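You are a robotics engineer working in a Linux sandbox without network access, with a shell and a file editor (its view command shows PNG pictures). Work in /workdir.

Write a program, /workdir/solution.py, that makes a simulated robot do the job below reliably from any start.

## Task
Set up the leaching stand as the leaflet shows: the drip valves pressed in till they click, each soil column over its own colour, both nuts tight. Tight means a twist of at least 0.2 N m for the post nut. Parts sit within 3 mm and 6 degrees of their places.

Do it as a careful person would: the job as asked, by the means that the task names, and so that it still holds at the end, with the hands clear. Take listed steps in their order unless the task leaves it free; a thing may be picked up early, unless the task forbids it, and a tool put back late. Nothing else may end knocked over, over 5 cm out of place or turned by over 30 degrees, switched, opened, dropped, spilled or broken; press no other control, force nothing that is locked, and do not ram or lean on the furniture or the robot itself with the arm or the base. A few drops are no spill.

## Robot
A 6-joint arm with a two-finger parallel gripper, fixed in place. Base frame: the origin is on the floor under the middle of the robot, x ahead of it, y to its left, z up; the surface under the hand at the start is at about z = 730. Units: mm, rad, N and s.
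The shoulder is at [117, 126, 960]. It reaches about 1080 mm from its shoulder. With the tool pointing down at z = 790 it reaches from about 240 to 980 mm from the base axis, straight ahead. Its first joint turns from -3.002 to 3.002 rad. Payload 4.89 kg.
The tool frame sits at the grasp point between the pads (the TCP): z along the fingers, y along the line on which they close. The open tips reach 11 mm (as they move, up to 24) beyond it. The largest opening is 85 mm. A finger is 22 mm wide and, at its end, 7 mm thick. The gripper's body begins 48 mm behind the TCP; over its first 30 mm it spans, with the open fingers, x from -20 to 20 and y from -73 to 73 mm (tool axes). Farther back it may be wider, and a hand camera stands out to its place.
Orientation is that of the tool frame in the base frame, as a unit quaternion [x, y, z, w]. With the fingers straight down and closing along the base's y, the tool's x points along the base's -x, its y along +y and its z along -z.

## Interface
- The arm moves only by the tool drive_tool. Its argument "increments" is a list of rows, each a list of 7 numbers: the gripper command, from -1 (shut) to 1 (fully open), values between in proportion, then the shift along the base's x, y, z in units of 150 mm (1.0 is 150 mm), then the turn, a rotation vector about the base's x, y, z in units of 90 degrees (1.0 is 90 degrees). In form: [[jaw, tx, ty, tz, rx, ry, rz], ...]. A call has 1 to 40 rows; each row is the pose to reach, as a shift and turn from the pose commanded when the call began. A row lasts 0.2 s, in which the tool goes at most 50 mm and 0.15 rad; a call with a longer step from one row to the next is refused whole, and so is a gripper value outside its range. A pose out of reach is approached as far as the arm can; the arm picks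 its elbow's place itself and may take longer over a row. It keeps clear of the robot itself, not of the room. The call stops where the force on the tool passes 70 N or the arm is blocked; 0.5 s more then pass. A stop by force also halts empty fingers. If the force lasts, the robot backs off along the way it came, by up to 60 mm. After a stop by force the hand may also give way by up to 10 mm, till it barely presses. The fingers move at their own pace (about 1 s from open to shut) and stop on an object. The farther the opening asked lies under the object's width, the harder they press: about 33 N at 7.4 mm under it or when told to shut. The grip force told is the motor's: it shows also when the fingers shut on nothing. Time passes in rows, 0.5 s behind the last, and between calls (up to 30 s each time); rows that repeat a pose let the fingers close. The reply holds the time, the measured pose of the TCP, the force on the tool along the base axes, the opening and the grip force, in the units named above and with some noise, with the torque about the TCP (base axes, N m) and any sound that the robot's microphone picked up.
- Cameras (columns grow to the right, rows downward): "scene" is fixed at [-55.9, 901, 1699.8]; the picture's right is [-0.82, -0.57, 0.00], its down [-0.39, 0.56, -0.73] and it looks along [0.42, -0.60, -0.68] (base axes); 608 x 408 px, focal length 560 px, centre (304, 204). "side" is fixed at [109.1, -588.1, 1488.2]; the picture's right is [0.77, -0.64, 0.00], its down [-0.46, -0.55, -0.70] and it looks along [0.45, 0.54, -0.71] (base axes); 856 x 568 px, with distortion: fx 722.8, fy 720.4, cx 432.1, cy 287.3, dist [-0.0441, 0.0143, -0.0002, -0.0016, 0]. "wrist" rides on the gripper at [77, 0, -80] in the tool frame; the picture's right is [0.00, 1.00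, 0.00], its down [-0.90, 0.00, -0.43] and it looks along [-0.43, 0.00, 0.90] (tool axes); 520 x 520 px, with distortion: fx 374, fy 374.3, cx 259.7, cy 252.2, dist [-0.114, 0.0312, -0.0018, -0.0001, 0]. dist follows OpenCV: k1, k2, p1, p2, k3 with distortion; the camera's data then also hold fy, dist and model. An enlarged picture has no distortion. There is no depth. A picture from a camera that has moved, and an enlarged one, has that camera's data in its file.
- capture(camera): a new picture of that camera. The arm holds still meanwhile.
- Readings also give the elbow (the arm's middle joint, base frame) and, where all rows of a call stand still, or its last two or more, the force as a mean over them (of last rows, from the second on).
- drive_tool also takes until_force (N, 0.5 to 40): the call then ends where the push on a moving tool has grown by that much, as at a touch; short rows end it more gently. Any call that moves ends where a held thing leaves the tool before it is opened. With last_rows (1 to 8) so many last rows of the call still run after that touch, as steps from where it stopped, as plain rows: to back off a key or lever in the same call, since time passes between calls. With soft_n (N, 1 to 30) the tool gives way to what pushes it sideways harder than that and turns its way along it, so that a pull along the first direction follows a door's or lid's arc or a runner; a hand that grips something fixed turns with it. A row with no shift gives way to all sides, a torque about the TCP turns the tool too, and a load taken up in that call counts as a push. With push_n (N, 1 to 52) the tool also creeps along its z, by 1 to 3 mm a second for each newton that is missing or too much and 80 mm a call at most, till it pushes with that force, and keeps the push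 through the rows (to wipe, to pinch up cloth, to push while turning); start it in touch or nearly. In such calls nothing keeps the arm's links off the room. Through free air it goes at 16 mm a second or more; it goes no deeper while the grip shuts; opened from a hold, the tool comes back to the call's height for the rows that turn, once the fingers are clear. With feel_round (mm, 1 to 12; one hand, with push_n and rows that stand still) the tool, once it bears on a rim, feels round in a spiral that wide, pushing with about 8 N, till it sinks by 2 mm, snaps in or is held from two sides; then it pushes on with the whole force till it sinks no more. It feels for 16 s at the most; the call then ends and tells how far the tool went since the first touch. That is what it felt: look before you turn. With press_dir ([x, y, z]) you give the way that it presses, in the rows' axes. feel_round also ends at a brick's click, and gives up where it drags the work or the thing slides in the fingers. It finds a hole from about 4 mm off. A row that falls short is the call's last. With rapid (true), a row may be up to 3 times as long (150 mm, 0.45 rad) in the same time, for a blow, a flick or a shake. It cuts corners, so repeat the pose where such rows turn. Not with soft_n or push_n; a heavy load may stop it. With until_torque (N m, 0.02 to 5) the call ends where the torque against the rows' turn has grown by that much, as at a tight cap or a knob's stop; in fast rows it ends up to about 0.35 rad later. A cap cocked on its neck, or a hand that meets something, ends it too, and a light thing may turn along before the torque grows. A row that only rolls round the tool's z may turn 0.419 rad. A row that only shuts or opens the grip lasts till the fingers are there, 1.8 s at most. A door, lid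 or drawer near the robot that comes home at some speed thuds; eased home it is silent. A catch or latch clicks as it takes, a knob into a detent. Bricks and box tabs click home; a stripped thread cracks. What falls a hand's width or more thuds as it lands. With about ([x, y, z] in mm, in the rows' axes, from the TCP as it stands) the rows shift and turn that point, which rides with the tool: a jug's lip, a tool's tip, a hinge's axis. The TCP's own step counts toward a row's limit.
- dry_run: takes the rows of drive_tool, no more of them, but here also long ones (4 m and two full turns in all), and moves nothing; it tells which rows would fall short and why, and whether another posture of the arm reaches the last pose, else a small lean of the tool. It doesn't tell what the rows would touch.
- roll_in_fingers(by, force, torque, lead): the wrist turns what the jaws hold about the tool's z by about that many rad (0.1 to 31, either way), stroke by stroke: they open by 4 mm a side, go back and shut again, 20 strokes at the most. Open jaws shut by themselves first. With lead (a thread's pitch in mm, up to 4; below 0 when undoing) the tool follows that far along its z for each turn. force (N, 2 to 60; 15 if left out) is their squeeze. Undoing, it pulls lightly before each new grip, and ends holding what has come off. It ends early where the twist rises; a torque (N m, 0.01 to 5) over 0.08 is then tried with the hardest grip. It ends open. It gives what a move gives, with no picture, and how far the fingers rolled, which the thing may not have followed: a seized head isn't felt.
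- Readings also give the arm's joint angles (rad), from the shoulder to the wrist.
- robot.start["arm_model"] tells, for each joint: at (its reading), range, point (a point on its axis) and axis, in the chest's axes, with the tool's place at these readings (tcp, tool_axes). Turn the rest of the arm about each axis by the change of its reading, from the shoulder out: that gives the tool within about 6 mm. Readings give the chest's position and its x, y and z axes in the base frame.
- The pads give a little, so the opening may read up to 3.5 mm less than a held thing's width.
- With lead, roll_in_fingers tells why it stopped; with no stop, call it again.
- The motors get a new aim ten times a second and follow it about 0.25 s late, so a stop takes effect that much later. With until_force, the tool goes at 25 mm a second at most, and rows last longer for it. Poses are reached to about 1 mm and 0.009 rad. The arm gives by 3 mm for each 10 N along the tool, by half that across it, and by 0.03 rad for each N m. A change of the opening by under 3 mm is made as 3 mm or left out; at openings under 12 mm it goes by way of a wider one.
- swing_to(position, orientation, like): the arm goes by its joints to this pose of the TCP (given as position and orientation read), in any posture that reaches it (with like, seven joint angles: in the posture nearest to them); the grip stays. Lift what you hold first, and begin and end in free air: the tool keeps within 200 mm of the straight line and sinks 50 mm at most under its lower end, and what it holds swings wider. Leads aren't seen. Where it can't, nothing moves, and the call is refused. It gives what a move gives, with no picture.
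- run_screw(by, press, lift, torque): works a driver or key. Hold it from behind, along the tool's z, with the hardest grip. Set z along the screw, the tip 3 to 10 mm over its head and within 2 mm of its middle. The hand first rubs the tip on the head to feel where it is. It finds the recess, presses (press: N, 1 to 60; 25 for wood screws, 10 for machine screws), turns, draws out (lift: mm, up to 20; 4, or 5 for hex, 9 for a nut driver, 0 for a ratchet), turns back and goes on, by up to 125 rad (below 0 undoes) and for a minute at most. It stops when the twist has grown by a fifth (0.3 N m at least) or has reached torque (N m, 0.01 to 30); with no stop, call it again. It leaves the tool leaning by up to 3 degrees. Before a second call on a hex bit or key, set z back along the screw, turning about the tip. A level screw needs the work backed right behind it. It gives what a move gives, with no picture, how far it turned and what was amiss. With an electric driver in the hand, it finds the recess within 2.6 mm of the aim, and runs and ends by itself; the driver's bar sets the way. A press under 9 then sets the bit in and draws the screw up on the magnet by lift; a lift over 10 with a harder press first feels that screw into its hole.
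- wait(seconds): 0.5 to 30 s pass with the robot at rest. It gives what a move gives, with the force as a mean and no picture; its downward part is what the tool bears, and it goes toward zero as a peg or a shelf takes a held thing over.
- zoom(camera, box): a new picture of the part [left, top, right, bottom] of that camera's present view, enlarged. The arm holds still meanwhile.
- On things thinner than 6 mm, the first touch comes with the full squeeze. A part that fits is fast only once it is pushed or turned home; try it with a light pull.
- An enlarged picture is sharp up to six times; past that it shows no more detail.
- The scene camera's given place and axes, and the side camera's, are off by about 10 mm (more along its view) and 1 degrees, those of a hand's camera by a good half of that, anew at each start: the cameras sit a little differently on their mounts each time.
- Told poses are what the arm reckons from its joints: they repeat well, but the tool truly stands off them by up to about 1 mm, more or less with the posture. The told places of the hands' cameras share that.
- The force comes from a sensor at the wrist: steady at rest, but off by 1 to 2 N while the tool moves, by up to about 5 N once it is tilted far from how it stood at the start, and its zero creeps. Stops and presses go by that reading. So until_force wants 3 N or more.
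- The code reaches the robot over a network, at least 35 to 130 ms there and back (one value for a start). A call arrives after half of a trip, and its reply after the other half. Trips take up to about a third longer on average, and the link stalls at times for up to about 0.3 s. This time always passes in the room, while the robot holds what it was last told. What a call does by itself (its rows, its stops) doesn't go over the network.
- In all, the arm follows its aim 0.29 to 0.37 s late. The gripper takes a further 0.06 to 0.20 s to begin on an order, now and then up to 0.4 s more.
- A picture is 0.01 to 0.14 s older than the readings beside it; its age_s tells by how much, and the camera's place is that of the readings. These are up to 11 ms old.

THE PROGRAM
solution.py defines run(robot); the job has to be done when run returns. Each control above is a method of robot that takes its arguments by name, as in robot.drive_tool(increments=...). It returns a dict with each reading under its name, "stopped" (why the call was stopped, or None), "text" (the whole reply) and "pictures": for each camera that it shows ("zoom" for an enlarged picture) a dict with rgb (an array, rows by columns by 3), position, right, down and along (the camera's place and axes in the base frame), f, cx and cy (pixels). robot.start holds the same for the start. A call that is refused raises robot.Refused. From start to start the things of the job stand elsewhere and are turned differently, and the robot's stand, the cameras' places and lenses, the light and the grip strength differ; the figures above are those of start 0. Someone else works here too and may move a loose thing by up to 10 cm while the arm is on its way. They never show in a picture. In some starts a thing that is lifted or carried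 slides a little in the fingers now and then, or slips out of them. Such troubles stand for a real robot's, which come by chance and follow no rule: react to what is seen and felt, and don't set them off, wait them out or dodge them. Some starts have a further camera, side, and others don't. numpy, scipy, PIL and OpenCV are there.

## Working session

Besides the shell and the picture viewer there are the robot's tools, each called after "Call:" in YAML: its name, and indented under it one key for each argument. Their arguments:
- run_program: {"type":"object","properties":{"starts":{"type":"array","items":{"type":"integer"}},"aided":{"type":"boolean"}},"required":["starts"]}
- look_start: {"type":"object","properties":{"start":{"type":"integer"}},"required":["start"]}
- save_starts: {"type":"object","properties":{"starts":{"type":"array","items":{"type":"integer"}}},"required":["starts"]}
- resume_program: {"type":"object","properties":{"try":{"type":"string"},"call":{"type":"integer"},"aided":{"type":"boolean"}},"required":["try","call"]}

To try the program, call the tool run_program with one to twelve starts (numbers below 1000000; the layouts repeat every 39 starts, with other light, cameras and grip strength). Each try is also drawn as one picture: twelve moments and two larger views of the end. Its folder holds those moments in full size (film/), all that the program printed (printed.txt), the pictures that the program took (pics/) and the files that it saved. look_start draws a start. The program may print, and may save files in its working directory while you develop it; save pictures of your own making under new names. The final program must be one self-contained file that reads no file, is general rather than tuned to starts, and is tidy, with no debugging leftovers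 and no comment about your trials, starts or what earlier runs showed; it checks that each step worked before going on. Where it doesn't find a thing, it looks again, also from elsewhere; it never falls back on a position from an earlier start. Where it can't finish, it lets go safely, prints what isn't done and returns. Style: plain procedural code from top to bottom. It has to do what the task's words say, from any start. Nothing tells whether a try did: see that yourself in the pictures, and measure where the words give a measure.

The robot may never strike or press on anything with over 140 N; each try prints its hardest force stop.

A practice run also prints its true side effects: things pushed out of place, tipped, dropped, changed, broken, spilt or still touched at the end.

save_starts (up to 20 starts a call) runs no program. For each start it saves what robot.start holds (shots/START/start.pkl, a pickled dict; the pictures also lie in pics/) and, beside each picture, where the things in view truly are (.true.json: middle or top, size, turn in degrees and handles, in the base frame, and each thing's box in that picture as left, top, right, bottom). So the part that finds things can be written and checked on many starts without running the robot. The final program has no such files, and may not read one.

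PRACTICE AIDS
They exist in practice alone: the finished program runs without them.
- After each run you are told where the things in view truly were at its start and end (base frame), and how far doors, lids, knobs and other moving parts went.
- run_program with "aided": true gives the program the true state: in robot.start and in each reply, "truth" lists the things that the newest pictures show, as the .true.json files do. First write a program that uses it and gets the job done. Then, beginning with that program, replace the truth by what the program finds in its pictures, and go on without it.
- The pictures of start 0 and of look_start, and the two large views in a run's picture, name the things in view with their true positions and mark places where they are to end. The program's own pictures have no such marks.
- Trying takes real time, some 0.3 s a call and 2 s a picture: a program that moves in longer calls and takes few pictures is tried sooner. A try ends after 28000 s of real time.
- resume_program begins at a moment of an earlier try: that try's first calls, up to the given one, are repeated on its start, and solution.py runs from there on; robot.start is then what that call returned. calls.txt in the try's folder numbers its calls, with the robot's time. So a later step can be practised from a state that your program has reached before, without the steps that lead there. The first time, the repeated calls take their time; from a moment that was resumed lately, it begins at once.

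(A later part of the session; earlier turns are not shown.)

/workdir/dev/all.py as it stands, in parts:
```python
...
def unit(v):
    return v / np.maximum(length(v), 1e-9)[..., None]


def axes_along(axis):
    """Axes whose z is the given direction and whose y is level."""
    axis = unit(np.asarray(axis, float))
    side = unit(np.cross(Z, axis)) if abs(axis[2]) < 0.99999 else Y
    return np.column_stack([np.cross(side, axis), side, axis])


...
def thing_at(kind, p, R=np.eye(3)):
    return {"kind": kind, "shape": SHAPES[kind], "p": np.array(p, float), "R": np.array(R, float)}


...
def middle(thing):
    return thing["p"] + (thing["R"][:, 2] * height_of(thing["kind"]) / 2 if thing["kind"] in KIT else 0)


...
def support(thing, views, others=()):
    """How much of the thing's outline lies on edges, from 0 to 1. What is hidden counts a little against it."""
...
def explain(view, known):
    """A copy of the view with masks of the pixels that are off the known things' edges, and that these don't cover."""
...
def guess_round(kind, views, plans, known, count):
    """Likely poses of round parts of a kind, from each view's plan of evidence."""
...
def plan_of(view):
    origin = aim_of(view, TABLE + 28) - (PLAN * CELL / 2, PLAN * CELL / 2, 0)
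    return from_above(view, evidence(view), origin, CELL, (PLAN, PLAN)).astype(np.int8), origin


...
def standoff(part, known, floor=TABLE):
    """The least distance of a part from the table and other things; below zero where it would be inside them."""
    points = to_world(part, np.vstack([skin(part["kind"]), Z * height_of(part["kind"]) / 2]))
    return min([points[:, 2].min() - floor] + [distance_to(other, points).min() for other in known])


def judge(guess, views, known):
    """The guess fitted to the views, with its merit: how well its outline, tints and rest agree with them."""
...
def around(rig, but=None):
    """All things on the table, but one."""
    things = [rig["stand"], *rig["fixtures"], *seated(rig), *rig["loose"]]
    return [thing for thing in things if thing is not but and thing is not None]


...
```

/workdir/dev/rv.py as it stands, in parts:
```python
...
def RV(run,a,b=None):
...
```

View /workdir/pics/m.png

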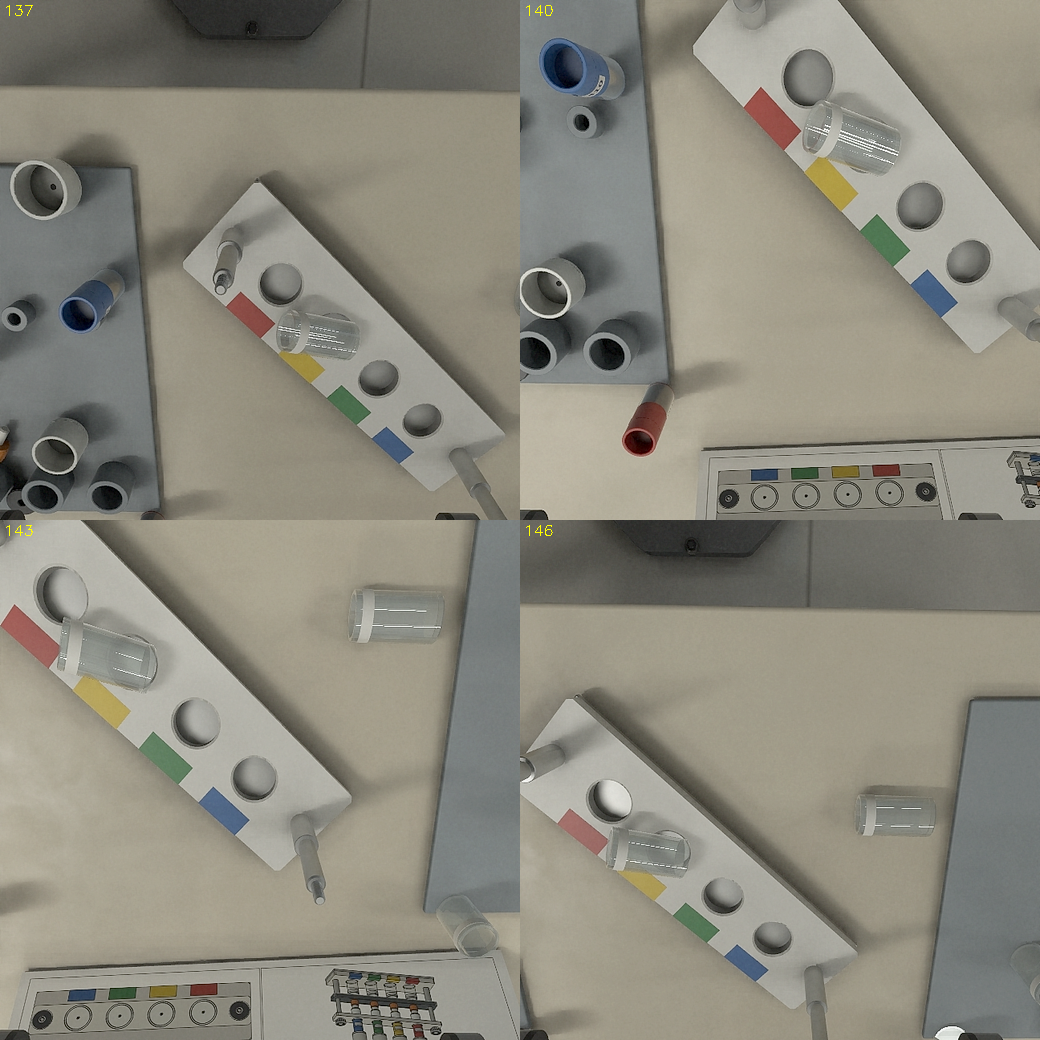

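```bash
cd /workdir/dev && grep "load d" ../runs/018_*/trace.txt | sed 's/.*018_//; s/.trace.txt://' | awk '{gsub(/[\[\]]/," "); if ($6*$6+$8*$8>6 || $10*$10>9 || substr($11,2)<0.4) print}' | tr -s ' ' | awk '{c[$1]++; if (c[$1]<7) print}'; cat > t19.py <<'EOF'
from rv import *
V=RV('018_start20',134,146); rig=V[-1]['rig']; known=around(rig)
F=[explain(v,known) for v in V]
for g in guess_round('vial',F,[plan_of(v) for v in F],known,19)[:12]:
    j=judge(g,F,known); print(int(g['score']),middle(g),g['R'][:,2],'%.2f %.2f'%(j['merit'],j['support']),middle(j))
a=unit(np.array([-.2,-1,0.05])); g=thing_at('vial',np.array([513,54,766])-a*27.5,axes_along(a)); j=judge(g,F,known); print(j['merit'],j['support'],middle(j),j['R'][:,2],standoff(j,known),support(j,V,known))
EOF
python t19.py
```

```text
start0 269 411 load d -1. 0. -0.7 rot 4.3 s0.50 T 1.6 0.8 -0.6 
start01000 1594 load d -0.4 0. -0.3 rot -0.0 s0.83 T 0.2 -0.5 0.2 
start01005 1603 load d 0.4 0. 0.3 rot 0.1 s0.80 T -0.5 -0.1 -0.3 
start01031 1655 load d -0. 0. 0. rot -0.3 s0.82 T -0.2 0.3 0.1 
start01036 1661 load d 0.1 0. 0.1 rot -0.1 s0.82 T 0.5 0.1 0.3 
start01053 1691 load d -0.1 0. -0.1 rot 0.1 s0.81 T -0.6 -0.3 0.2 
start01055 1693 load d -0. 0. -0. rot 0.0 s0.81 T -0.2 0.1 -0.1 
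start01059 1696 load d 0.2 0. 0.2 rot 0.0 s0.81 T -0.8 -0.5 -0.2 
start01062 1699 load d -0.3 0. -0.2 rot -0.1 s0.81 T -0.1 -0.5 0.5 
start01078 1723 load d -0. 0. -0. rot 0.0 s0.81 T -0.7 -0.1 0.1 
start01080 1725 load d 0.1 0. 0.1 rot -0.0 s0.82 T -0.8 0.1 0.3 
start01084 1731 load d -0. 0. -0. rot 0.1 s0.80 T -0.9 -0.7 -0.2 
start01110 1782 load d -0.3 0. -0.3 rot -0.4 s0.83 T -0.4 -0.3 -0.1 
start01112 1785 load d 0.1 0. 0.1 rot -0.1 s0.83 T 0.4 -0.2 -0.3 
start01129 1815 load d -0.1 0. -0.1 rot 0.1 s0.81 T -0.4 -0.5 -0.5 
start01133 1819 load d 0.1 0. 0.1 rot -0.1 s0.81 T 0.1 0.2 -0.6 
start01137 1823 load d -0. 0. -0. rot -0.0 s0.81 T -0.6 -0.7 0.1 
start01142 1828 load d -0.1 0. -0.1 rot 0.0 s0.83 T -0.5 -0.5 -0.4 
start01158 1852 load d 0.1 0. 0.1 rot 0.1 s0.81 T 0.3 -0.2 -0. 
start01163 1857 load d 0.1 0. 0. rot 0.1 s0.82 T -0.4 -0.2 0.5 
start01167 1864 load d 0.1 0. 0.1 rot -0.1 s0.81 T -0.2 -0.1 -0.2 
start01196 1916 load d -0.1 0. -0.1 rot -0.2 s0.81 T -0.5 0. -0.1 
start01201 1921 load d -0.1 0. -0.1 rot 0.1 s0.81 T -0.3 -0.1 0.4 
start01217 1945 load d -0.1 0. -0.1 rot 0.1 s0.82 T -0.5 -0.8 -0.5 
start01222 1950 load d 0.2 0. 0.1 rot -0.1 s0.81 T 0.2 -0.4 -0.4 
start01226 1954 load d 0.2 0. 0.2 rot 0.1 s0.81 T 0.1 0.2 0.4 
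start01228 1956 load d -0.3 0. -0.2 rot -0.1 s0.81 T -0.2 0. -0.6 
start01244 1980 load d 0. 0. 0. rot 0.1 s0.82 T -0.1 -0.3 0.3 
start01248 1984 load d -0. 0. -0. rot -0.1 s0.82 T -0.5 -0.4 0.2 
start01252 1989 load d 0.2 0. 0.2 rot -0.0 s0.80 T -0.7 -0.8 0.3 
start01277 2039 load d -0.3 0. -0.2 rot -0.4 s0.81 T 0.3 -0.2 -0.3 
start01279 2042 load d 0.3 0. 0.3 rot -0.0 s0.82 T 0.4 -0.2 -0.1 
start01296 2073 load d -0.2 0. -0.2 rot 0.1 s0.81 T -0.4 0.1 -0.4 
start01298 2074 load d 0.1 0. 0.1 rot -0.1 s0.81 T -0.6 -0. -0.7 
start01302 2078 load d -0.1 0. -0.1 rot 0.1 s0.81 T -0.4 -0.5 -0.3 
start01305 2081 load d 0.1 0. 0.1 rot 0.0 s0.81 T -0.6 -0.1 -0.6 
start01321 2103 load d 0.2 0. 0.2 rot -0.1 s0.83 T -0.2 -0.3 -0.4 
start01326 2108 load d -0.1 0. -0.1 rot -0.0 s0.82 T -0.3 -0.9 -0.5 
start01331 2117 load d -0.2 0. -0.2 rot 0.1 s0.80 T -0.4 -0.5 0.1 
start01359 2171 load d -0.3 0. -0.2 rot -0.3 s0.82 T 0.6 -0. 0.1 
start01362 2175 load d 0.2 0. 0.2 rot -0.1 s0.83 T -0.1 -0.4 -0.7 
start01379 2205 load d 0.1 0. 0.1 rot 0.2 s0.81 T -0.5 0.2 0.2 
start01384 2210 load d -0.2 0. -0.2 rot -0.0 s0.81 T -0.2 0.2 0.2 
start01388 2214 load d 0.2 0. 0.2 rot 0.0 s0.81 T -0.3 0.3 0.1 
start01391 2217 load d -0.2 0. -0.1 rot 0.0 s0.81 T 0.1 -0.4 -0.6 
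start01407 2241 load d 0.2 0. 0.2 rot 0.0 s0.81 T 0. 0.1 0.3 
start01412 2246 load d -0.1 0. -0.1 rot 0.0 s0.81 T -0.3 -0. -0.2 
start01417 2254 load d 0.1 0. 0.1 rot 0.0 s0.82 T -0.2 -0.5 0. 
start01446 2313 load d -0.1 0. -0.1 rot -0.3 s0.82 T -0.2 0. -0.9 
start01450 2317 load d 0. 0. 0. rot 0.0 s0.82 T -0.4 -0.1 -1. 
start01467 2347 load d 0.1 0. 0.1 rot -0.1 s0.82 T 0.1 0. -1.1 
start01472 2352 load d -0.2 0. -0.1 rot 0.1 s0.82 T -0.3 0.1 -1.1 
start01476 2356 load d 0.3 0. 0.3 rot -0.1 s0.81 T 0.6 0.6 -0.3 
start01481 2360 load d -0.3 0. -0.2 rot -0.0 s0.82 T 0.1 0.5 -0.4 
start01497 2384 load d 0.2 0. 0.2 rot 0.1 s0.81 T -0.2 0.3 -0.2 
start01500 2387 load d -0.3 0. -0.3 rot -0.0 s0.82 T -0.3 -0.4 -0.8 
start01504 2393 load d 0.1 0. 0.1 rot -0.0 s0.81 T 0.4 -0.7 -0.3 
start01530 2442 load d 0.1 0. 0.1 rot -0.3 s0.82 T -0.1 0.5 -1. 
start01534 2446 load d 0.1 0. 0.1 rot 0.1 s0.81 T 0.4 -0.4 -0.8 
start01550 2470 load d -0.1 0. -0.1 rot -0.1 s0.82 T -0.4 -0.3 -0.6 
start01555 2475 load d 0.1 0. 0.1 rot 0.2 s0.81 T 0.3 0. 0. 
start01559 2479 load d -0.2 0. -0.1 rot -0.2 s0.81 T 0.1 0. -0.4 
start01563 2483 load d 0.2 0. 0.2 rot 0.1 s0.82 T 0.5 0.3 -0.9 
start01579 2507 load d -0.2 0. -0.2 rot -0.0 s0.81 T -0.3 0. -0.3 
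start01584 2512 load d 0.1 0. 0.1 rot -0.0 s0.81 T 0.5 0.4 -0. 
start01588 2517 load d -0.1 0. -0.1 rot 0.0 s0.81 T 0. -0.4 -0.9 
start1 252 398 load d -0.1 0. -0.1 rot 3.1 s0.58 T 0.9 0.6 0.5 
start1 606 1045 load d -1.1 0. 8. rot 6.0 s0.59 T -0.2 0.5 0.2 
start11016 1790 load d -0.4 0. -0.3 rot -1.7 s0.55 T 0.8 -0.2 -1. 
start102 179 268 load d 1.9 0. -2.8 rot -1.0 s0.31 T -1.3 1.1 -2.9 
start102 189 282 load d 4.9 0. -4.8 rot -6.5 s0.29 T -4.8 5.1 -7.2 
start102 206 310 load d -7.7 0. 8.1 rot 6.4 s0.56 T -0.4 -0.1 0.4 
start1021002 1736 load d -0.2 0. -0.2 rot -0.3 s0.62 T -0.2 -0.4 -0.1 
start1021032 1789 load d -0. 0. -0. rot -0.2 s0.62 T -0.8 -0.5 0.4 
start16 387 633 load d -2.1 0. 4.5 rot 0.1 s0.82 T -0.4 0.4 0.8 
start16 507 814 load d -2.3 0. 6. rot 0.0 s0.82 T -0.8 -0.3 1.1 
start16 590 945 load d -1.2 0. 3.5 rot -0.2 s0.82 T -0.6 -0.3 1. 
start16 670 1076 load d -1.6 0. 5.3 rot 0.1 s0.82 T -0.6 -0.6 1.6 
start16 738 1191 load d -1.7 0. 5.4 rot -0.4 s0.83 T -0.3 -0.4 0.7 
start16 867 1400 load d -1. 0. 4. rot 0.0 s0.82 T -0.5 0.1 1.5 
start161005 1636 load d -0.3 0. -0.2 rot 0.1 s0.82 T 0.6 0.3 0.5 
start161010 1642 load d 0.3 0. 0.2 rot -0.0 s0.82 T 0.3 -0.3 0.9 
start161014 1646 load d 0.2 0. 0.2 rot 0.0 s0.83 T 0.3 -0.4 0.8 
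start161019 1651 load d -0.2 0. -0.1 rot -0.1 s0.83 T 0.6 0. 0.8 
start161035 1678 load d 0. 0. 0. rot 0.1 s0.82 T 0.1 0.1 0. 
start161040 1684 load d 0.2 0. 0.2 rot 0.1 s0.82 T 0.4 0.2 0.3 
start161044 1689 load d -0.5 0. -0.4 rot -0.1 s0.82 T -0.5 0.3 0.6 
start161073 1745 load d 0. 0. 0. rot -0.1 s0.83 T 0.6 0.4 -0.1 
start161078 1751 load d 0.2 0. 0.2 rot -0.0 s0.83 T 0.4 0.2 -0.4 
start161094 1778 load d -1.1 0. 6.3 rot -0.1 s0.84 T -0.5 -0. 1.6 
start161098 1782 load d -0.2 0. -0.2 rot 0.0 s0.83 T -0.9 0.1 0.9 
start161101 1785 load d 0.1 0. 0.1 rot -0.0 s0.83 T -0.8 -0.1 1.1 
start161105 1789 load d -0.1 0. -0.1 rot 0.0 s0.84 T -0.4 0.5 0.7 
start161110 1794 load d 0.1 0. 0.1 rot -0.0 s0.83 T -0.2 -0.2 1.3 
start161126 1821 load d 0. 0. 0. rot 0.0 s0.83 T -0.3 0.1 1. 
start161130 1826 load d -0.1 0. -0. rot 0.0 s0.83 T -0.5 0.1 1.3 
start161135 1836 load d -0.4 0. -0.3 rot -0.2 s0.84 T 0.3 0.1 1.1 
start161162 1894 load d 0.9 0. 0.8 rot 0.0 s0.82 T 0.5 -0.5 -0.3 
start161165 1897 load d 0.2 0. 0.2 rot 0.1 s0.82 T 0.3 -0.2 0.4 
start161181 1924 load d -0.2 0. -0.1 rot 0.0 s0.82 T 0.7 -0. -0.1 
start161186 1930 load d -0. 0. -0. rot -0.1 s0.82 T 0.5 -0.5 0.1 
start161190 1934 load d 0.1 0. 0.1 rot 0.0 s0.83 T 0.4 -0.4 0. 
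start161192 1936 load d -0. 0. -0. rot -0.0 s0.82 T 0.3 -0.2 0.2 
start161208 1962 load d -0. 0. -0. rot 0.1 s0.82 T 0.7 -0.3 0.1 
start161212 1967 load d 0. 0. 0. rot 0.0 s0.82 T 0.4 0.1 0.7 
start161216 1972 load d 0.2 0. 0.2 rot -0.0 s0.82 T -0. -0.3 0.6 
start161242 2023 load d 0.1 0. 0.1 rot -0.2 s0.83 T 0.6 -0. 0.5 
start161246 2027 load d 0. 0. 0. rot -0.1 s0.81 T 0.4 -0. -0.2 
start161262 2054 load d -1.7 0. 4. rot 0.1 s0.82 T -1. 0.1 1.8 
start161266 2058 load d -0.1 0. -0.1 rot 0.1 s0.82 T -0.6 0.1 1.9 
start161271 2064 load d 0.1 0. 0.1 rot -0.0 s0.83 T -0.9 0.6 1.7 
start161275 2068 load d -0.1 0. -0.1 rot 0.0 s0.82 T -1. -0. 1.6 
start161278 2071 load d 0.1 0. 0.1 rot -0.0 s0.82 T -1.2 0.1 1. 
start161294 2098 load d 0.4 0. 0.4 rot -0.1 s0.83 T 0.7 -0.4 0.4 
start161299 2103 load d 0.1 0. 0.1 rot 0.1 s0.83 T 0.3 -0.5 0.1 
start161304 2114 load d -0.1 0. -0.1 rot -0.1 s0.84 T -0.8 0.2 0.2 
start161333 2174 load d 0.6 0. 0.5 rot 0.0 s0.82 T 0.3 0.3 0.4 
start161337 2178 load d 0.1 0. 0.1 rot 0.1 s0.82 T 0.8 0. 0.3 
start161353 2205 load d -0.4 0. -0.4 rot -0.6 s0.82 T 0.2 -0.2 0.5 
start161355 2207 load d 0. 0. 0. rot -0.0 s0.82 T 0.4 -0.5 0.8 
start161359 2211 load d 0.1 0. 0.1 rot -0.0 s0.82 T 0.6 -0.4 0.8 
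start161364 2217 load d 0.1 0. 0.1 rot 0.1 s0.82 T 0.4 -0. 1. 
start161380 2243 load d -0.1 0. -0.1 rot -0.0 s0.83 T 0.4 0.1 0.3 
start161384 2248 load d 0.1 0. 0.1 rot 0.0 s0.82 T 0.3 -0. 0.1 
start161389 2258 load d -0.5 0. -0.4 rot -0.2 s0.83 T -0.1 0.2 -0.1 
start161413 2313 load d 0.7 0. 0.7 rot -0.0 s0.82 T 0.1 0.5 -0.1 
start161416 2316 load d 0.2 0. 0.2 rot 0.0 s0.82 T 0.9 -0.2 0.4 
start161432 2343 load d -0. 0. -0. rot -0.0 s0.82 T 0.1 0.4 0.7 
start161435 2346 load d 0. 0. 0. rot 0.0 s0.82 T 0.9 0.3 0. 
start161439 2350 load d 0.1 0. 0.1 rot -0.0 s0.82 T 0.1 0.3 0.7 
start161443 2354 load d -0.3 0. -0.2 rot 0.1 s0.82 T 0.2 -0.2 -0.1 
start161459 2381 load d -0. 0. -0. rot -0.1 s0.82 T -0.1 -0.2 0.2 
start161461 2383 load d 0.1 0. 0.1 rot 0.0 s0.82 T 0.9 -0.3 0.2 
start17 540 869 load d -0.2 0. 3.4 rot -0.2 s0.79 T -0.3 -0.9 1.5 
start17 595 961 load d -0.6 0. 7. rot -0.1 s0.79 T 0.3 -1.4 1.3 
start17 946 1506 load d -0.9 0. 3.8 rot -0.1 s0.81 T 0.1 0.4 1.3 
start171018 1619 load d 0.2 0. 0.1 rot -0.4 s0.80 T -0.1 -0.1 0.4 
start171023 1625 load d 0.2 0. 0.2 rot 0.1 s0.80 T 0.1 -0.8 0.3 
start171040 1651 load d -0.2 0. -0.2 rot -0.0 s0.80 T 0.5 -1. -0.1 
start171042 1653 load d 0.2 0. 0.1 rot 0.0 s0.80 T 0.4 -0.9 0.4 
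start171046 1656 load d -0.2 0. -0.1 rot -0.0 s0.80 T 0.5 -0.7 -0.1 
start171051 1662 load d -0.1 0. -0.1 rot 0.0 s0.80 T 0.2 -0.1 0.1 
start171068 1689 load d 0.4 0. 0.3 rot -0.0 s0.80 T 0.2 -0.6 0.1 
start171070 1691 load d -0.2 0. -0.2 rot 0.0 s0.80 T 0.1 -0.8 0.1 
start171074 1698 load d 0. 0. 0. rot 0.1 s0.80 T -0. -0.4 0.5 
start171100 1750 load d 0.6 0. 0.5 rot -0.1 s0.81 T 0. -1. -0.6 
start171105 1756 load d -0.1 0. -0.1 rot -0.1 s0.81 T -0.2 -0.5 -0.4 
start171123 1787 load d -0.1 0. -0.1 rot -0.0 s0.80 T -0.1 -0.1 -0. 
start171126 1790 load d 0.1 0. 0.1 rot -0.0 s0.80 T 0.1 -0.3 0.1 
start171130 1794 load d -0. 0. -0. rot 0.0 s0.79 T -0.3 0.2 0.1 
start171135 1799 load d -0.1 0. -0. rot -0.0 s0.79 T 0.4 0.1 -0.8 
start171152 1826 load d -0.2 0. -0.1 rot -0.0 s0.80 T 0.3 -0.8 -0.3 
start171154 1828 load d 0.2 0. 0.1 rot 0.0 s0.80 T 0.3 -0.6 0.3 
start171158 1834 load d -1.3 0. 4.9 rot 0.0 s0.79 T -0.5 -0.4 1. 
start171161 1837 load d 0.1 0. 0.1 rot 0.0 s0.80 T -0.3 0.2 1.8 
start171187 1887 load d 0.5 0. 0.4 rot -0.8 s0.82 T -0.1 -0.5 1.1 
start171191 1892 load d -0. 0. -0. rot -0.0 s0.81 T 0.1 -0.6 0.7 
start171209 1923 load d -1.7 0. 3.6 rot -0.2 s0.79 T -0.2 -1.2 0.7 
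start171211 1925 load d 0.2 0. 0.2 rot 0.2 s0.80 T 0.1 -0.4 1. 
start171215 1928 load d 0.1 0. 0.1 rot 0.0 s0.79 T 0.3 -0.5 0.9 
start171218 1931 load d 0.1 0. 0.1 rot -0.0 s0.80 T 0.6 -0.8 0.7 
start171235 1957 load d -0.2 0. -0.1 rot -0.1 s0.79 T -0. -1.2 0.5 
start171240 1962 load d -0.1 0. -0.1 rot 0.1 s0.80 T -0. -0.9 1.2 
start171244 1969 load d 0.1 0. 0.1 rot -0.1 s0.80 T -0.4 -0.2 1. 
start171272 2022 load d 0.5 0. 0.4 rot -0.3 s0.80 T -0.1 -0.4 0.9 
start171274 2026 load d -0.4 0. -0.3 rot 0.1 s0.80 T 0.4 -0.3 0. 
start171291 2051 load d 0.1 0. 0.1 rot -0.1 s0.79 T 0.3 -0.4 0.3 
start171296 2056 load d 0.2 0. 0.2 rot 0.0 s0.80 T 0.4 -0.3 0.6 
start171300 2060 load d -0. 0. -0. rot -0.0 s0.80 T 0.7 -0.7 0.4 
start171302 2062 load d -0. 0. -0. rot 0.0 s0.79 T 0.4 -0.5 -0.1 
start171319 2087 load d -0.3 0. -0.2 rot 0.0 s0.79 T -0.1 -0.4 -0.2 
start171324 2092 load d 0.4 0. 0.3 rot -0.0 s0.79 T -0. -0.1 0.3 
start171328 2098 load d -0.2 0. -0.2 rot 0.1 s0.80 T -0.4 -0.3 -0.2 
start171356 2152 load d 0.8 0. 0.6 rot -0.2 s0.81 T 0.2 -1.1 -0. 
start171361 2158 load d -0.2 0. -0.2 rot -0.0 s0.82 T -0.2 -0.4 -0.4 
start171379 2189 load d 0.1 0. 0. rot -0.0 s0.81 T 0.6 0. -0.2 
start171384 2194 load d -0.1 0. -0. rot 0.0 s0.79 T -0.1 0.5 0.2 
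start171388 2198 load d 0.4 0. 0.3 rot -0.0 s0.80 T 0.2 0.7 0.2 
start171393 2203 load d -0.4 0. -0.3 rot 0.0 s0.80 T -0.2 0.2 -0.2 
start171410 2228 load d -2.6 0. 6. rot -0.1 s0.79 T -0.3 -1.4 1.1 
start171414 2232 load d 0.3 0. 0.2 rot 0.0 s0.79 T 0.5 -1.3 1.2 
start171419 2237 load d -0.1 0. -0.1 rot 0.0 s0.79 T -0. -0.6 0.7 
start171423 2243 load d -0.1 0. -0.1 rot 0.0 s0.80 T -0.6 -0.8 1. 
start171453 2298 load d 0.2 0. 0.2 rot -0.4 s0.79 T 0. -0.5 -0.1 
start171458 2304 load d -0.2 0. -0.1 rot 0.1 s0.80 T 0.2 -0.7 -0.3 
start171475 2330 load d 0.2 0. 0.1 rot -0.1 s0.80 T -0.1 -0.3 -0. 
start171478 2333 load d 0. 0. 0. rot 0.1 s0.80 T 0.2 -0. 0.7 
start171482 2336 load d -0. 0. -0. rot 0.0 s0.80 T 0.2 0. 0.4 
start171487 2341 load d 0. 0. 0. rot -0.1 s0.80 T -0.3 -0.2 0.1 
start171504 2367 load d -0.3 0. -0.2 rot -0.0 s0.81 T -0.2 -0.1 0.2 
start171509 2372 load d 0. 0. 0. rot 0.0 s0.80 T -0.3 -0.1 -0.1 
start171513 2378 load d 1.2 0. 0.9 rot 0.1 s0.81 T 0.7 -0.3 -0.9 
start171543 2430 load d -0.1 0. -0. rot -0.3 s0.79 T 0.3 -0.3 1.1 
start171548 2436 load d -0.2 0. -0.1 rot 0.1 s0.79 T 0.4 -1.3 0.6 
start171565 2462 load d 0.1 0. 0.1 rot 0.0 s0.79 T 0.3 -0.8 0.6 
start171570 2467 load d 0. 0. 0. rot -0.1 s0.79 T -0.4 -0.5 1.2 
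start171574 2470 load d -0.1 0. -0.1 rot -0.0 s0.80 T -0.1 -0.5 1.1 
start171579 2476 load d 0.2 0. 0.1 rot 0.1 s0.80 T 0.1 -0.9 0.8 
start171596 2501 load d -0.1 0. -0.1 rot -0.1 s0.79 T -0.1 -1.2 0.7 
start171601 2506 load d 0.2 0. 0.1 rot 0.1 s0.79 T -0. -1.1 0.8 
start171605 2514 load d 0. 0. 0. rot 0.0 s0.80 T -0.1 -0.7 1.1 
start20 230 387 load d 4.8 0. -3.7 rot 2.1 s0.38 T 3.9 4. -4.2 
start20 246 413 load d -6.3 0. 5.9 rot -1.8 s0.63 T -0.7 -0.7 0.7 
start201011 1864 load d -0.5 0. -0.5 rot -0.2 s0.62 T 0.1 0.4 -0.3 
start21 376 652 load d -0.2 0. 6.5 rot -0.2 s0.87 T -1.3 0.7 1.3 
start21 552 930 load d -0.6 0. 5.6 rot -0.2 s0.87 T -1.7 0.1 1.5 
start21 607 1020 load d 0. 0. 4.9 rot -0.1 s0.87 T -1.2 0.7 1.3 
start21 719 1192 load d -1.3 0. 5.4 rot -0.2 s0.87 T -0.8 0.6 1.2 
start21 889 1466 load d -0.9 0. 6.6 rot -0.3 s0.87 T -1.8 0.1 1.5 
start211006 1640 load d -0.7 0. 4.8 rot -0.1 s0.86 T -1.5 -0. 0.9 
start211010 1644 load d -0. 0. -0. rot 0.0 s0.86 T -1.4 0.6 0.8 
start211014 1648 load d 0. 0. 0. rot 0.0 s0.86 T -1.3 0. 0.6 
start211018 1654 load d -0.1 0. -0.1 rot -0.0 s0.86 T -1.5 0.1 0.7 
start211044 1705 load d 0.4 0. 0.3 rot -0.1 s0.86 T -0.1 -0.3 -0.5 
start211049 1711 load d 0. 0. 0. rot 0.1 s0.86 T 0.4 -0.3 -0.2 
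start211065 1737 load d -0.8 0. 6. rot -0.1 s0.86 T -1.3 0.6 1.6 
start211069 1740 load d -0.1 0. -0.1 rot -0.0 s0.86 T -1. 0.8 1.7 
start211074 1746 load d 0. 0. 0. rot -0.0 s0.86 T -1. 0.1 0.9 
start211078 1750 load d 0. 0. 0. rot 0.1 s0.86 T -0.9 0.4 1.4 
start211083 1756 load d 0. 0. 0. rot -0.1 s0.86 T -1.1 0.4 1.2 
start211099 1782 load d 0.1 0. 0.1 rot 0.0 s0.86 T -0.9 0.7 1.2 
start211104 1787 load d -0.1 0. -0.1 rot -0.1 s0.86 T -1.3 0.4 1.1 
start211108 1794 load d -0.1 0. -0. rot -0.0 s0.87 T -1.6 0.3 1.7 
start211134 1847 load d 0.4 0. 0.4 rot -0.2 s0.86 T 0.4 0.2 -0.1 
start211139 1852 load d -0.1 0. -0. rot -0.1 s0.86 T 0.4 0.4 -0.7 
start211155 1878 load d -0. 0. -0. rot 0.1 s0.86 T -0.4 -0.5 -0.3 
start211160 1884 load d 0. 0. 0. rot -0.1 s0.86 T 0.2 -0.2 -0.7 
start211164 1888 load d -0. 0. -0. rot -0.0 s0.86 T -0.4 -0.4 -0.2 
< truncated lines 229-298 >
start221285 2120 load d 0.2 0. 0.2 rot 0.1 s0.85 T 0.1 -0. 0.5 
start221289 2128 load d -0.2 0. -0.2 rot -0.0 s0.85 T 0.8 0.1 -0. 
start221316 2183 load d 0.2 0. 0.1 rot -0.2 s0.85 T -0.6 -0.1 0.3 
start221321 2188 load d 0.4 0. 0.3 rot -0.0 s0.85 T -0.3 -0.1 0.3 
start221338 2218 load d -0.2 0. -0.2 rot 0.0 s0.85 T -0. -0.1 0.6 
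start221340 2220 load d -0. 0. -0. rot -0.0 s0.85 T -0.1 0. -0.2 
start221344 2224 load d -0.1 0. -0.1 rot 0.0 s0.85 T -0.6 -0.1 0.4 
start221347 2227 load d 0.1 0. 0.1 rot 0.0 s0.85 T -0.3 0. -0.2 
start221364 2258 load d -0.1 0. -0.1 rot 0.0 s0.85 T -0.1 -0. -0.1 
start221368 2262 load d -0. 0. -0. rot -0.0 s0.85 T -0.4 0. -0.4 
start221372 2270 load d 0.1 0. 0.1 rot 0.0 s0.85 T 0.1 -0.7 -0.3 
start221402 2328 load d 0.1 0. 0.1 rot -0.2 s0.85 T -0.2 -0.1 0.2 
start221407 2333 load d 0.1 0. 0.1 rot 0.1 s0.85 T -0.2 -0.7 0.5 
start221424 2363 load d -0.1 0. -0.1 rot -0.0 s0.85 T -0.1 0.2 0.3 
start221426 2365 load d 0.1 0. 0.1 rot -0.0 s0.85 T 0.2 0.1 0.7 
start221430 2369 load d -0.1 0. -0.1 rot 0.1 s0.85 T -0. 0.1 0.2 
start221433 2372 load d -0.1 0. -0. rot 0.0 s0.85 T -0.2 0.1 0.4 
start221450 2402 load d 0.2 0. 0.2 rot -0.1 s0.85 T -0.1 -0.8 -0. 
start221455 2407 load d -0.3 0. -0.2 rot 0.1 s0.85 T -0.8 -0.2 0.3 
start221459 2415 load d 0.1 0. 0.1 rot 0.1 s0.85 T 0. -0.5 -0.1 
start221489 2473 load d 0.2 0. 0.2 rot -0.2 s0.85 T -0.4 -0.2 0.8 
start221494 2478 load d -0. 0. -0. rot 0.2 s0.85 T -0.3 -0.2 0.6 
start221511 2508 load d -0. 0. -0. rot -0.1 s0.85 T -0.8 0.3 0.5 
start221516 2513 load d 0. 0. 0. rot -0.1 s0.85 T -0.3 0.1 0.5 
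start221520 2517 load d -0.1 0. -0. rot 0.1 s0.85 T 0. -0.6 0.6 
start221525 2522 load d -0. 0. -0. rot -0.0 s0.85 T -0.2 -0.4 0.4 
start221542 2552 load d -0.1 0. -0.1 rot 0.0 s0.85 T -0.1 -0.5 0.2 
start221544 2554 load d 0.3 0. 0.2 rot -0.0 s0.85 T -0.3 -0.6 0.6 
start221548 2562 load d -0.4 0. -0.3 rot 0.1 s0.85 T -0.3 0.1 -0.3 
start48 143 210 load d 4.6 0. -4.3 rot 1.7 s0.28 T 3.5 -3.5 -3.9 
start48 159 237 load d -4.8 0. 5.2 rot -1.5 s0.62 T 0.1 0.1 1.1 
start481007 1633 load d 0.1 0. 0.1 rot -0.1 s0.86 T -0.1 -0.7 0.1 
start481012 1638 load d -0.1 0. -0. rot 0.1 s0.86 T -0.6 0.1 -0.4 
start481016 1643 load d -0.2 0. -0.1 rot 0.0 s0.87 T -0. 0. -0.5 
start481018 1645 load d -0.2 0. -0.1 rot -0.0 s0.87 T -1. -0.4 -0.4 
start481034 1671 load d 0.2 0. 0.1 rot -0.0 s0.86 T -0.5 -0.7 0.3 
start481037 1674 load d -0. 0. -0. rot 0.0 s0.86 T -0.1 -0.3 -0.7 
start481041 1680 load d -0.1 0. -0.1 rot -0.0 s0.86 T 0.1 -0.8 -0.7 
start481064 1728 load d -0.1 0. -0.1 rot -0.2 s0.87 T -0.3 -0.6 0.3 
start481069 1734 load d 0.4 0. 0.3 rot 0.0 s0.86 T -0.2 -0.5 0.2 
start481085 1760 load d -0. 0. -0. rot 0.0 s0.87 T -0.8 0.1 0.7 
start481089 1765 load d -0. 0. 0. rot 0.0 s0.87 T -0.5 0.3 0.3 
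start481093 1769 load d -0.2 0. -0.1 rot -0.1 s0.87 T -0.3 -0.2 0.1 
start481098 1774 load d 0.1 0. 0.1 rot 0.1 s0.87 T -1. -0.5 0.1 
start481114 1801 load d -0.1 0. -0. rot -0.0 s0.86 T -0.9 0.3 0.1 
start481119 1806 load d 0.2 0. 0.1 rot -0.1 s0.86 T -0. -0.5 -0. 
start481123 1812 load d -0.2 0. -0.2 rot 0.1 s0.87 T -0.4 -0.1 0.4 
start481152 1867 load d 0.2 0. 0.1 rot -0.2 s0.87 T 0.2 -0.4 0.2 
start481155 1870 load d 0.1 0. 0.1 rot -0.0 s0.87 T -0.3 -0.7 -0.1 
start481171 1894 load d -0.1 0. -0.1 rot 0.0 s0.86 T -0.9 -0.7 0. 
start481176 1900 load d -0.1 0. -0.1 rot 0.1 s0.87 T -0.6 -0.1 -0.2 
start481180 1904 load d -0.2 0. -0.1 rot -0.1 s0.87 T -0.6 -0. -0.4 
start481185 1909 load d -0. 0. -0. rot 0.1 s0.87 T -1.1 -0.1 0.2 
start481201 1936 load d 0.2 0. 0.2 rot -0.0 s0.87 T -0. -0.7 -0. 
start481203 1938 load d -0.1 0. -0. rot -0.0 s0.87 T -0.4 -0.6 -0. 
start481207 1944 load d -0.1 0. -0.1 rot -0.1 s0.87 T 0.2 -0.8 -0.1 
start481234 1996 load d 0.1 0. 0.1 rot -0.2 s0.87 T 0.3 -0.2 -0.8 
start481236 1999 load d 0.3 0. 0.2 rot 0.0 s0.88 T -0.1 -0. -0.4 
start481252 2023 load d 0.2 0. 0.2 rot -0.0 s0.87 T -0.5 -0.7 -0.7 
start481254 2025 load d -0.3 0. -0.2 rot 0.1 s0.87 T -0.6 -0.1 -0.1 
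start481259 2035 load d 0.1 0. 0.1 rot -0.2 s0.87 T -0.2 0.2 -0.2 
start481264 2040 load d -0.1 0. -0. rot 0.0 s0.88 T -0.4 0.1 0.2 
start481280 2064 load d 0.1 0. 0.1 rot -0.0 s0.87 T -0.1 -0.5 -0.1 
start481282 2067 load d -0.1 0. -0.1 rot 0.1 s0.87 T -0.1 -0.5 -0.7 
start481286 2074 load d -0. 0. -0. rot -0.1 s0.86 T -0.4 -0.5 -0.7 
start481314 2127 load d 0.6 0. 0.4 rot -0.2 s0.87 T 0.3 -0.8 0.2 
start481316 2130 load d -0. 0. -0. rot 0.0 s0.88 T -0.1 -0.4 0. 
start481332 2154 load d -0.1 0. -0. rot 0.0 s0.87 T 0.1 -0.6 -0.3 
start481337 2159 load d -0.2 0. -0.1 rot -0.0 s0.87 T -0.3 -0.6 0.2 
start481341 2163 load d 0.3 0. 0.2 rot 0.0 s0.87 T -0.2 -0.5 -0.1 
start481346 2168 load d -0.4 0. -0.3 rot -0.1 s0.87 T -0. -0.1 0.1 
start481362 2195 load d 0.3 0. 0.3 rot 0.0 s0.87 T -0.3 -0.1 -0.3 
start481365 2198 load d -0. 0. -0. rot 0.1 s0.87 T -0.4 -0.1 0.4 
start481369 2204 load d -0.3 0. -0.2 rot -0.1 s0.87 T -0.3 -0.7 0.2 
start481398 2258 load d 0.1 0. 0.1 rot -0.3 s0.88 T 0.1 -0.5 -0.4 
start481400 2260 load d 0.2 0. 0.1 rot -0.0 s0.87 T -0.5 -0.1 0.1 
start481416 2284 load d 0. 0. 0. rot 0.1 s0.87 T -0.1 -0.4 -0. 
start481421 2289 load d 0.1 0. 0.1 rot -0.1 s0.87 T -0.6 0.1 -0.1 
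start481426 2300 load d -0.1 0. -0.1 rot -0.0 s0.88 T 0.2 -0.7 -0.4 
start481431 2305 load d 0.1 0. 0.1 rot -0.0 s0.87 T -0.4 -0.8 -0.1 
start481447 2331 load d -0. 0. -0. rot 0.1 s0.87 T -0.6 -0.4 0.4 
start481449 2333 load d -0.3 0. -0.2 rot 0.0 s0.87 T -0.6 -0.1 0.1 
start481453 2340 load d 0. 0. 0. rot -0.1 s0.86 T 0.3 -1. -0.4 
start481480 2392 load d -0.2 0. -0.1 rot -0.7 s0.87 T 0.5 -0.7 -0.5 
start481485 2398 load d 0. 0. 0. rot 0.0 s0.88 T -0.3 -0.3 -0.1 
start481501 2422 load d -0. 0. -0. rot -0.1 s0.87 T -0.5 -0.6 -0.2 
start481503 2424 load d 0.3 0. 0.2 rot -0.0 s0.87 T -0.2 -0.9 -0. 
start481507 2428 load d -0.4 0. -0.3 rot 0.0 s0.87 T -1.1 -0.3 -0.2 
start481510 2432 load d -0. 0. -0. rot 0.0 s0.87 T -0.2 0.2 -0.5 
start481526 2458 load d 0.1 0. 0.1 rot 0.1 s0.87 T -0.8 -0.4 0.2 
start481529 2461 load d 0.4 0. 0.3 rot 0.1 s0.87 T -0.5 -0.8 0.2 
start481533 2467 load d -0.2 0. -0.2 rot -0.1 s0.87 T 0.1 -0.1 0.1 
start61007 1612 load d 0. 0. 0. rot 0.0 s0.85 T -0.1 0.3 -0.1 
start61012 1617 load d -0.1 0. -0.1 rot 0.0 s0.86 T -0.8 0.5 -0.8 
start61016 1623 load d -0.2 0. -0.2 rot -0.0 s0.85 T -0.1 -0.4 -0.4 
start61041 1675 load d 0.5 0. 0.5 rot -0.4 s0.84 T -0.4 0.1 0.1 
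start61043 1678 load d 0.1 0. 0.1 rot 0.2 s0.85 T 0.5 -0.2 0.6 
start61060 1709 load d -0.3 0. -0.2 rot -0.1 s0.85 T 0.2 -0.1 -0.4 
start61062 1711 load d -0.1 0. -0.1 rot -0.1 s0.85 T -0.2 0.2 0.2 
start61066 1715 load d 0.2 0. 0.2 rot 0.1 s0.85 T -0.3 0.3 0.1 
start61071 1721 load d 0. 0. 0. rot -0.1 s0.85 T -0.4 0.4 -0.4 
start61088 1750 load d -0.2 0. -0.2 rot 0.1 s0.85 T -0.4 0.3 -0.6 
start61090 1752 load d -0. 0. -0. rot 0.0 s0.85 T -0.2 0. -0.2 
start61094 1760 load d 0. 0. 0. rot 0.1 s0.86 T -0.8 -0.7 0.1 
start61125 1814 load d 0. 0. -0. rot -0.4 s0.85 T -0.5 0.1 0.3 
start61127 1816 load d 0. 0. 0. rot -0.0 s0.85 T -0.4 0.3 -0.6 
start61144 1847 load d 0.3 0. 0.2 rot 0.1 s0.85 T -0.7 -0. 0.1 
start61149 1852 load d -0.2 0. -0.1 rot -0.1 s0.86 T -0.3 -0.2 -0.1 
start61153 1856 load d 0. 0. -0. rot -0.0 s0.85 T -0.4 -0. 0.4 
start61158 1861 load d 0.2 0. 0.1 rot 0.1 s0.85 T -0.4 0.3 0.3 
start61175 1890 load d -0.2 0. -0.2 rot -0.1 s0.85 T -0.5 0.1 0. 
start61177 1892 load d -0.1 0. -0.1 rot -0.0 s0.85 T 0.4 0.3 0.4 
start61181 1900 load d 0.3 0. 0.2 rot 0.2 s0.85 T 0.2 -0.3 0.3 
start61208 1958 load d -0.3 0. -0.2 rot -0.3 s0.84 T -0.4 -0.1 0. 
start61211 1962 load d 0.4 0. 0.3 rot 0.0 s0.84 T -0.3 0.6 0.3 
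start61228 1994 load d -0.1 0. -0.1 rot -0.1 s0.84 T -0.1 0.1 0.8 
start61233 1999 load d -0.2 0. -0.2 rot -0.0 s0.85 T 0.1 -0.4 0.5 
start61237 2003 load d -0.2 0. -0.2 rot 0.1 s0.85 T 0.2 0.3 0.4 
start61242 2009 load d 0.3 0. 0.2 rot -0.0 s0.85 T -0.3 -0.4 -0.4 
start61259 2038 load d -0.1 0. -0.1 rot -0.1 s0.85 T -0.1 -0. 0.2 
start61264 2043 load d 0.1 0. 0.1 rot -0.0 s0.84 T 0.3 0.3 0.4 
start61268 2049 load d 0.1 0. 0.1 rot 0.2 s0.85 T -0.3 -0.3 0.6 
start61299 2105 load d 0.2 0. 0.1 rot -0.5 s0.85 T -0. -0.1 -0.1 
start61304 2111 load d 0.1 0. 0.1 rot 0.1 s0.85 T 0.3 0.3 -0.3 
start61321 2140 load d -0. 0. -0. rot -0.0 s0.85 T -0.7 -0.1 -0.2 
start61326 2145 load d -0. 0. -0. rot 0.0 s0.86 T -0. 0.1 -0.2 
start61330 2149 load d 0.3 0. 0.2 rot 0.0 s0.85 T -0.3 -0. 0.2 
start61335 2154 load d -0.1 0. -0.1 rot -0.1 s0.85 T 0.1 -0.1 -0.2 
start61352 2183 load d -0. 0. -0. rot -0.0 s0.86 T -0.6 0.3 -0.5 
start61357 2189 load d 0. 0. 0. rot 0.1 s0.86 T -0.6 0.3 -0.4 
start61361 2197 load d 0. 0. -0. rot 0.0 s0.84 T -0.2 0.4 0.4 
start61389 2248 load d 0.4 0. 0.3 rot -0.2 s0.84 T 0.3 -0.1 0.8 
start61392 2251 load d -0.1 0. -0.1 rot -0.0 s0.84 T -0. -0.3 0.6 
start61409 2282 load d -0.1 0. -0.1 rot -0.1 s0.85 T -0.5 -0.2 0.2 
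start61414 2287 load d -0.1 0. -0.1 rot 0.0 s0.85 T 0.3 -0.4 0.5 
start61418 2291 load d 0.2 0. 0.1 rot -0.0 s0.85 T -0.1 0.3 0.4 
start61420 2293 load d -0.2 0. -0.2 rot 0.1 s0.85 T 0.1 0.1 0.5 
start61437 2322 load d 0.1 0. 0.1 rot 0.1 s0.86 T -0.6 0.5 -0.1 
start61442 2327 load d -0. 0. -0. rot -0.1 s0.85 T -0.5 0.2 0. 
start61446 2334 load d -0.4 0. -0.3 rot -0.0 s0.85 T -0.2 0.5 0.1 
start61473 2388 load d 0.5 0. 0.4 rot -0.5 s0.85 T -0. -0.2 -0.3 
start61476 2391 load d 0. 0. 0. rot 0.1 s0.85 T 0.5 -0.7 0.6 
start61493 2422 load d -0.1 0. -0.1 rot -0.1 s0.85 T 0.1 -0. -0.3 
start61495 2424 load d 0.1 0. 0.1 rot -0.0 s0.86 T -0.7 0.6 -0. 
start61499 2428 load d -0. 0. -0. rot -0.0 s0.85 T -1. 0.4 -0.3 
start61504 2434 load d -0. 0. -0. rot 0.0 s0.85 T -0.4 0. -0.7 
start61521 2462 load d -0. 0. -0. rot -0.1 s0.86 T -0.7 0.2 0.1 
start61523 2464 load d 0.1 0. 0.1 rot 0.1 s0.86 T -0.6 0.3 0.3 
start61527 2472 load d -0.3 0. -0.3 rot -0.0 s0.84 T 0.5 0.6 -0.4 
start901005 1707 load d -0.2 0. -0.2 rot -0.1 s0.86 T 0.2 -0.6 -0. 
start901008 1710 load d 0.4 0. 0.3 rot -0.1 s0.86 T -0.2 -0.5 0.5 
start901012 1714 load d -0. 0. -0. rot -0.0 s0.86 T -0.1 -0.8 -0.5 
start901014 1716 load d -0.2 0. -0.2 rot 0.0 s0.86 T -0.3 -0.2 -0.2 
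start901031 1744 load d 0.2 0. 0.1 rot 0.1 s0.86 T 0.2 -0.6 0.4 
start901033 1746 load d -0. 0. -0. rot -0.1 s0.86 T -0.5 -0.7 0.4 
start901038 1759 load d -0.3 0. -0.3 rot -0.0 s0.87 T 0.1 -0. -0.6 
start901069 1826 load d 0.3 0. 0.2 rot -0.1 s0.86 T 0.4 -0.6 0.5 
start901074 1832 load d -0.4 0. -0.4 rot -0.1 s0.87 T -0.2 -0.5 -0.3 
start901091 1860 load d 0.2 0. 0.2 rot 0.1 s0.86 T -0.2 0. 0.3 
start901096 1866 load d -0.1 0. -0. rot -0.1 s0.86 T 0.4 -0.3 -0.3 
start901100 1869 load d 0. 0. 0.1 rot 0.0 s0.86 T -0.3 -0.5 -0.4 
start901102 1871 load d 0.1 0. 0.1 rot -0.0 s0.87 T -0.4 -0.3 0. 
start901119 1899 load d -0.2 0. -0.1 rot 0.0 s0.86 T -0.2 0.2 -0.2 
start901124 1905 load d 0.3 0. 0.2 rot -0.0 s0.86 T -0.4 -1. 0.3 
start901129 1918 load d -0.2 0. -0.2 rot -0.1 s0.87 T -0.7 -0.4 -0.4 
start901157 1981 load d 0.5 0. 0.4 rot -0.3 s0.86 T 0.1 0.1 0.5 
start901159 1984 load d 0.1 0. 0.1 rot -0.0 s0.86 T 0.1 -0.6 -0.1 
start901176 2011 load d -0. 0. -0. rot -0.0 s0.86 T 0.4 0.1 0.5 
start901181 2017 load d 0.1 0. 0.1 rot -0.0 s0.86 T 0. 0. 0.2 
start901185 2021 load d -0.1 0. -0.1 rot -0.0 s0.86 T -0.3 -0.5 0. 
start901189 2025 load d 0. 0. 0. rot -0.1 s0.86 T -0.6 -0.3 -0.1 
start901206 2053 load d 0. 0. 0. rot -0.0 s0.86 T 0.1 -0.7 0.1 
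start901208 2056 load d 0. 0. 0. rot 0.0 s0.86 T -0. -0.6 0.1 
start901213 2069 load d -0.1 0. -0. rot 0.1 s0.87 T -0.1 -0.3 0.2 
start901240 2126 load d 0.2 0. 0.1 rot -0.5 s0.85 T -0.5 0.4 -0.3 
start901242 2130 load d 0.1 0. 0.1 rot 0.0 s0.86 T 0.4 0.6 -0.2 
start901258 2152 load d 0. 0. 0. rot 0.0 s0.86 T -0.1 -0.1 -0.4 
start901260 2154 load d 0.1 0. 0.1 rot -0.1 s0.86 T 0.4 -0.4 -0.4 
start901264 2158 load d -0.2 0. -0.2 rot 0.0 s0.86 T -0.5 -0.4 -0.2 
start901269 2164 load d 0.2 0. 0.1 rot 0.0 s0.86 T 0.3 -0.8 -0.5 
start901286 2191 load d -0.2 0. -0.1 rot 0.1 s0.86 T -0. -0.6 -0. 
start901291 2197 load d 0.3 0. 0.3 rot 0.0 s0.86 T -0.2 -1. -0.7 
start901295 2204 load d -0.3 0. -0.3 rot 0.0 s0.85 T 0.5 0.2 0.1 
start901323 2257 load d 0.3 0. 0.3 rot -0.4 s0.86 T -0.5 -0.6 -0.1 
start901328 2264 load d -0. 0. 0. rot -0.1 s0.86 T 0.5 -0.5 0.1 
start901345 2291 load d -0.1 0. -0.1 rot -0.0 s0.86 T 0.2 -0.6 -0.2 
start901350 2297 load d -0. 0. -0. rot 0.1 s0.87 T 0.2 -0.8 0.1 
start901354 2301 load d 0.3 0. 0.3 rot 0.0 s0.86 T -0.2 -0.7 -0.5 
start901359 2306 load d -0.3 0. -0.3 rot -0.0 s0.86 T 0.2 -0.5 -0. 
start901376 2334 load d 0.4 0. 0.3 rot 0.0 s0.86 T 0.3 -1.2 -0. 
start901379 2337 load d -0.1 0. -0. rot 0.0 s0.86 T -0.2 -0.6 0.2 
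start901384 2350 load d -0.3 0. -0.2 rot 0.0 s0.87 T -0.3 -0.1 -0.2 
start901413 2415 load d 0. 0. 0. rot -0.4 s0.86 T 0.1 -0.2 0.5 
start901418 2421 load d 0.2 0. 0.2 rot -0.1 s0.86 T -0. -0.7 0.1 
start901435 2448 load d 0.2 0. 0.1 rot 0.1 s0.86 T -0.4 -0.5 0.3 
start901440 2454 load d -0.1 0. -0.1 rot -0.0 s0.86 T -0.7 -0.1 0.4 
start901444 2458 load d -0.4 0. -0.3 rot 0.0 s0.86 T 0.3 -0.2 -0.2 
start901447 2461 load d 0.1 0. 0.1 rot -0.0 s0.86 T 0.3 -0.2 -0.1 
start901464 2488 load d 0.5 0. 0.4 rot 0.0 s0.86 T 0.5 -0.7 0.4 
start901469 2494 load d -0.1 0. -0.1 rot 0.0 s0.86 T 0.4 -0.1 0.6 
start901473 2501 load d -0.1 0. -0.1 rot -0.0 s0.85 T -0.4 0.3 0.3 
start901499 2553 load d 0.2 0. 0.2 rot -0.3 s0.86 T -0.6 0.1 0.4 
start901501 2557 load d -0. 0. -0. rot 0.1 s0.87 T 0. -0.3 0.5 
start901518 2584 load d 0.1 0. 0.1 rot 0.0 s0.86 T 0.1 -0.6 -0.1 
start901523 2590 load d -0.1 0. -0.1 rot -0.0 s0.86 T 0.5 -0.2 -0.1 
start901527 2594 load d 0.1 0. 0.1 rot 0.1 s0.86 T 0.1 -0.1 0. 
start901532 2599 load d 0.1 0. 0.1 rot -0.0 s0.86 T -0.4 -0. 0.2 
start901549 2627 load d -0.1 0. -0. rot -0.1 s0.86 T -0. 0. 0.9 
start901552 2630 load d 0.1 0. 0.1 rot 0.1 s0.86 T -0. 0.2 0.8 
start901557 2643 load d -0.4 0. -0.3 rot -0.1 s0.87 T 0. -0.8 0.4 
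1197 [423.06 302.05 745.  ] [-1.  0.  0.] 0.12 0.25 [422.22 291.23 755.63]
1156 [423.06 298.05 753.  ] [-1.  0.  0.] 0.11 0.34 [425.28 293.52 748.18]
1151 [325.06  56.05 745.  ] [1. 0. 0.] 0.31 0.39 [322.9   58.35 745.3 ]
1123 [325.06  92.05 745.  ] [1. 0. 0.] 0.15 0.35 [323.51  90.05 751.58]
1100 [335.06 192.05 745.  ] [-0.1  -0.99  0.  ] 0.06 0.41 [334.8  193.42 728.83]
1098 [327.06 154.05 745.  ] [1. 0. 0.] 0.29 0.37 [323.54 152.72 745.28]
1071 [325.06  12.05 745.  ] [1. 0. 0.] 0.30 0.38 [323.26  15.06 748.46]
1018 [ 649.06 -107.95  765.49] [-0. -0. -1.] 0.02 0.09 [ 654.7  -116.11  753.7 ]
1001 [645.06 -93.95 752.99] [-0.1   0.99  0.  ] 0.21 0.43 [ 650.21 -101.63  745.65]
997 [423.06 -95.95 752.99] [-1.  0.  0.] 0.11 0.32 [421.92 -93.29 750.09]
984 [423.06 -91.95 745.  ] [-1.  0.  0.] 0.10 0.31 [422.05 -93.3  747.11]
977 [327.06 184.05 745.  ] [1. 0. 0.] 0.11 0.45 [323.26 182.83 742.77]
0.28421164847158703 0.28421164847158703 [509.27  51.88 767.88] [-0.16 -0.98  0.06] 0.4430251373326257 0.29416670104865256
```

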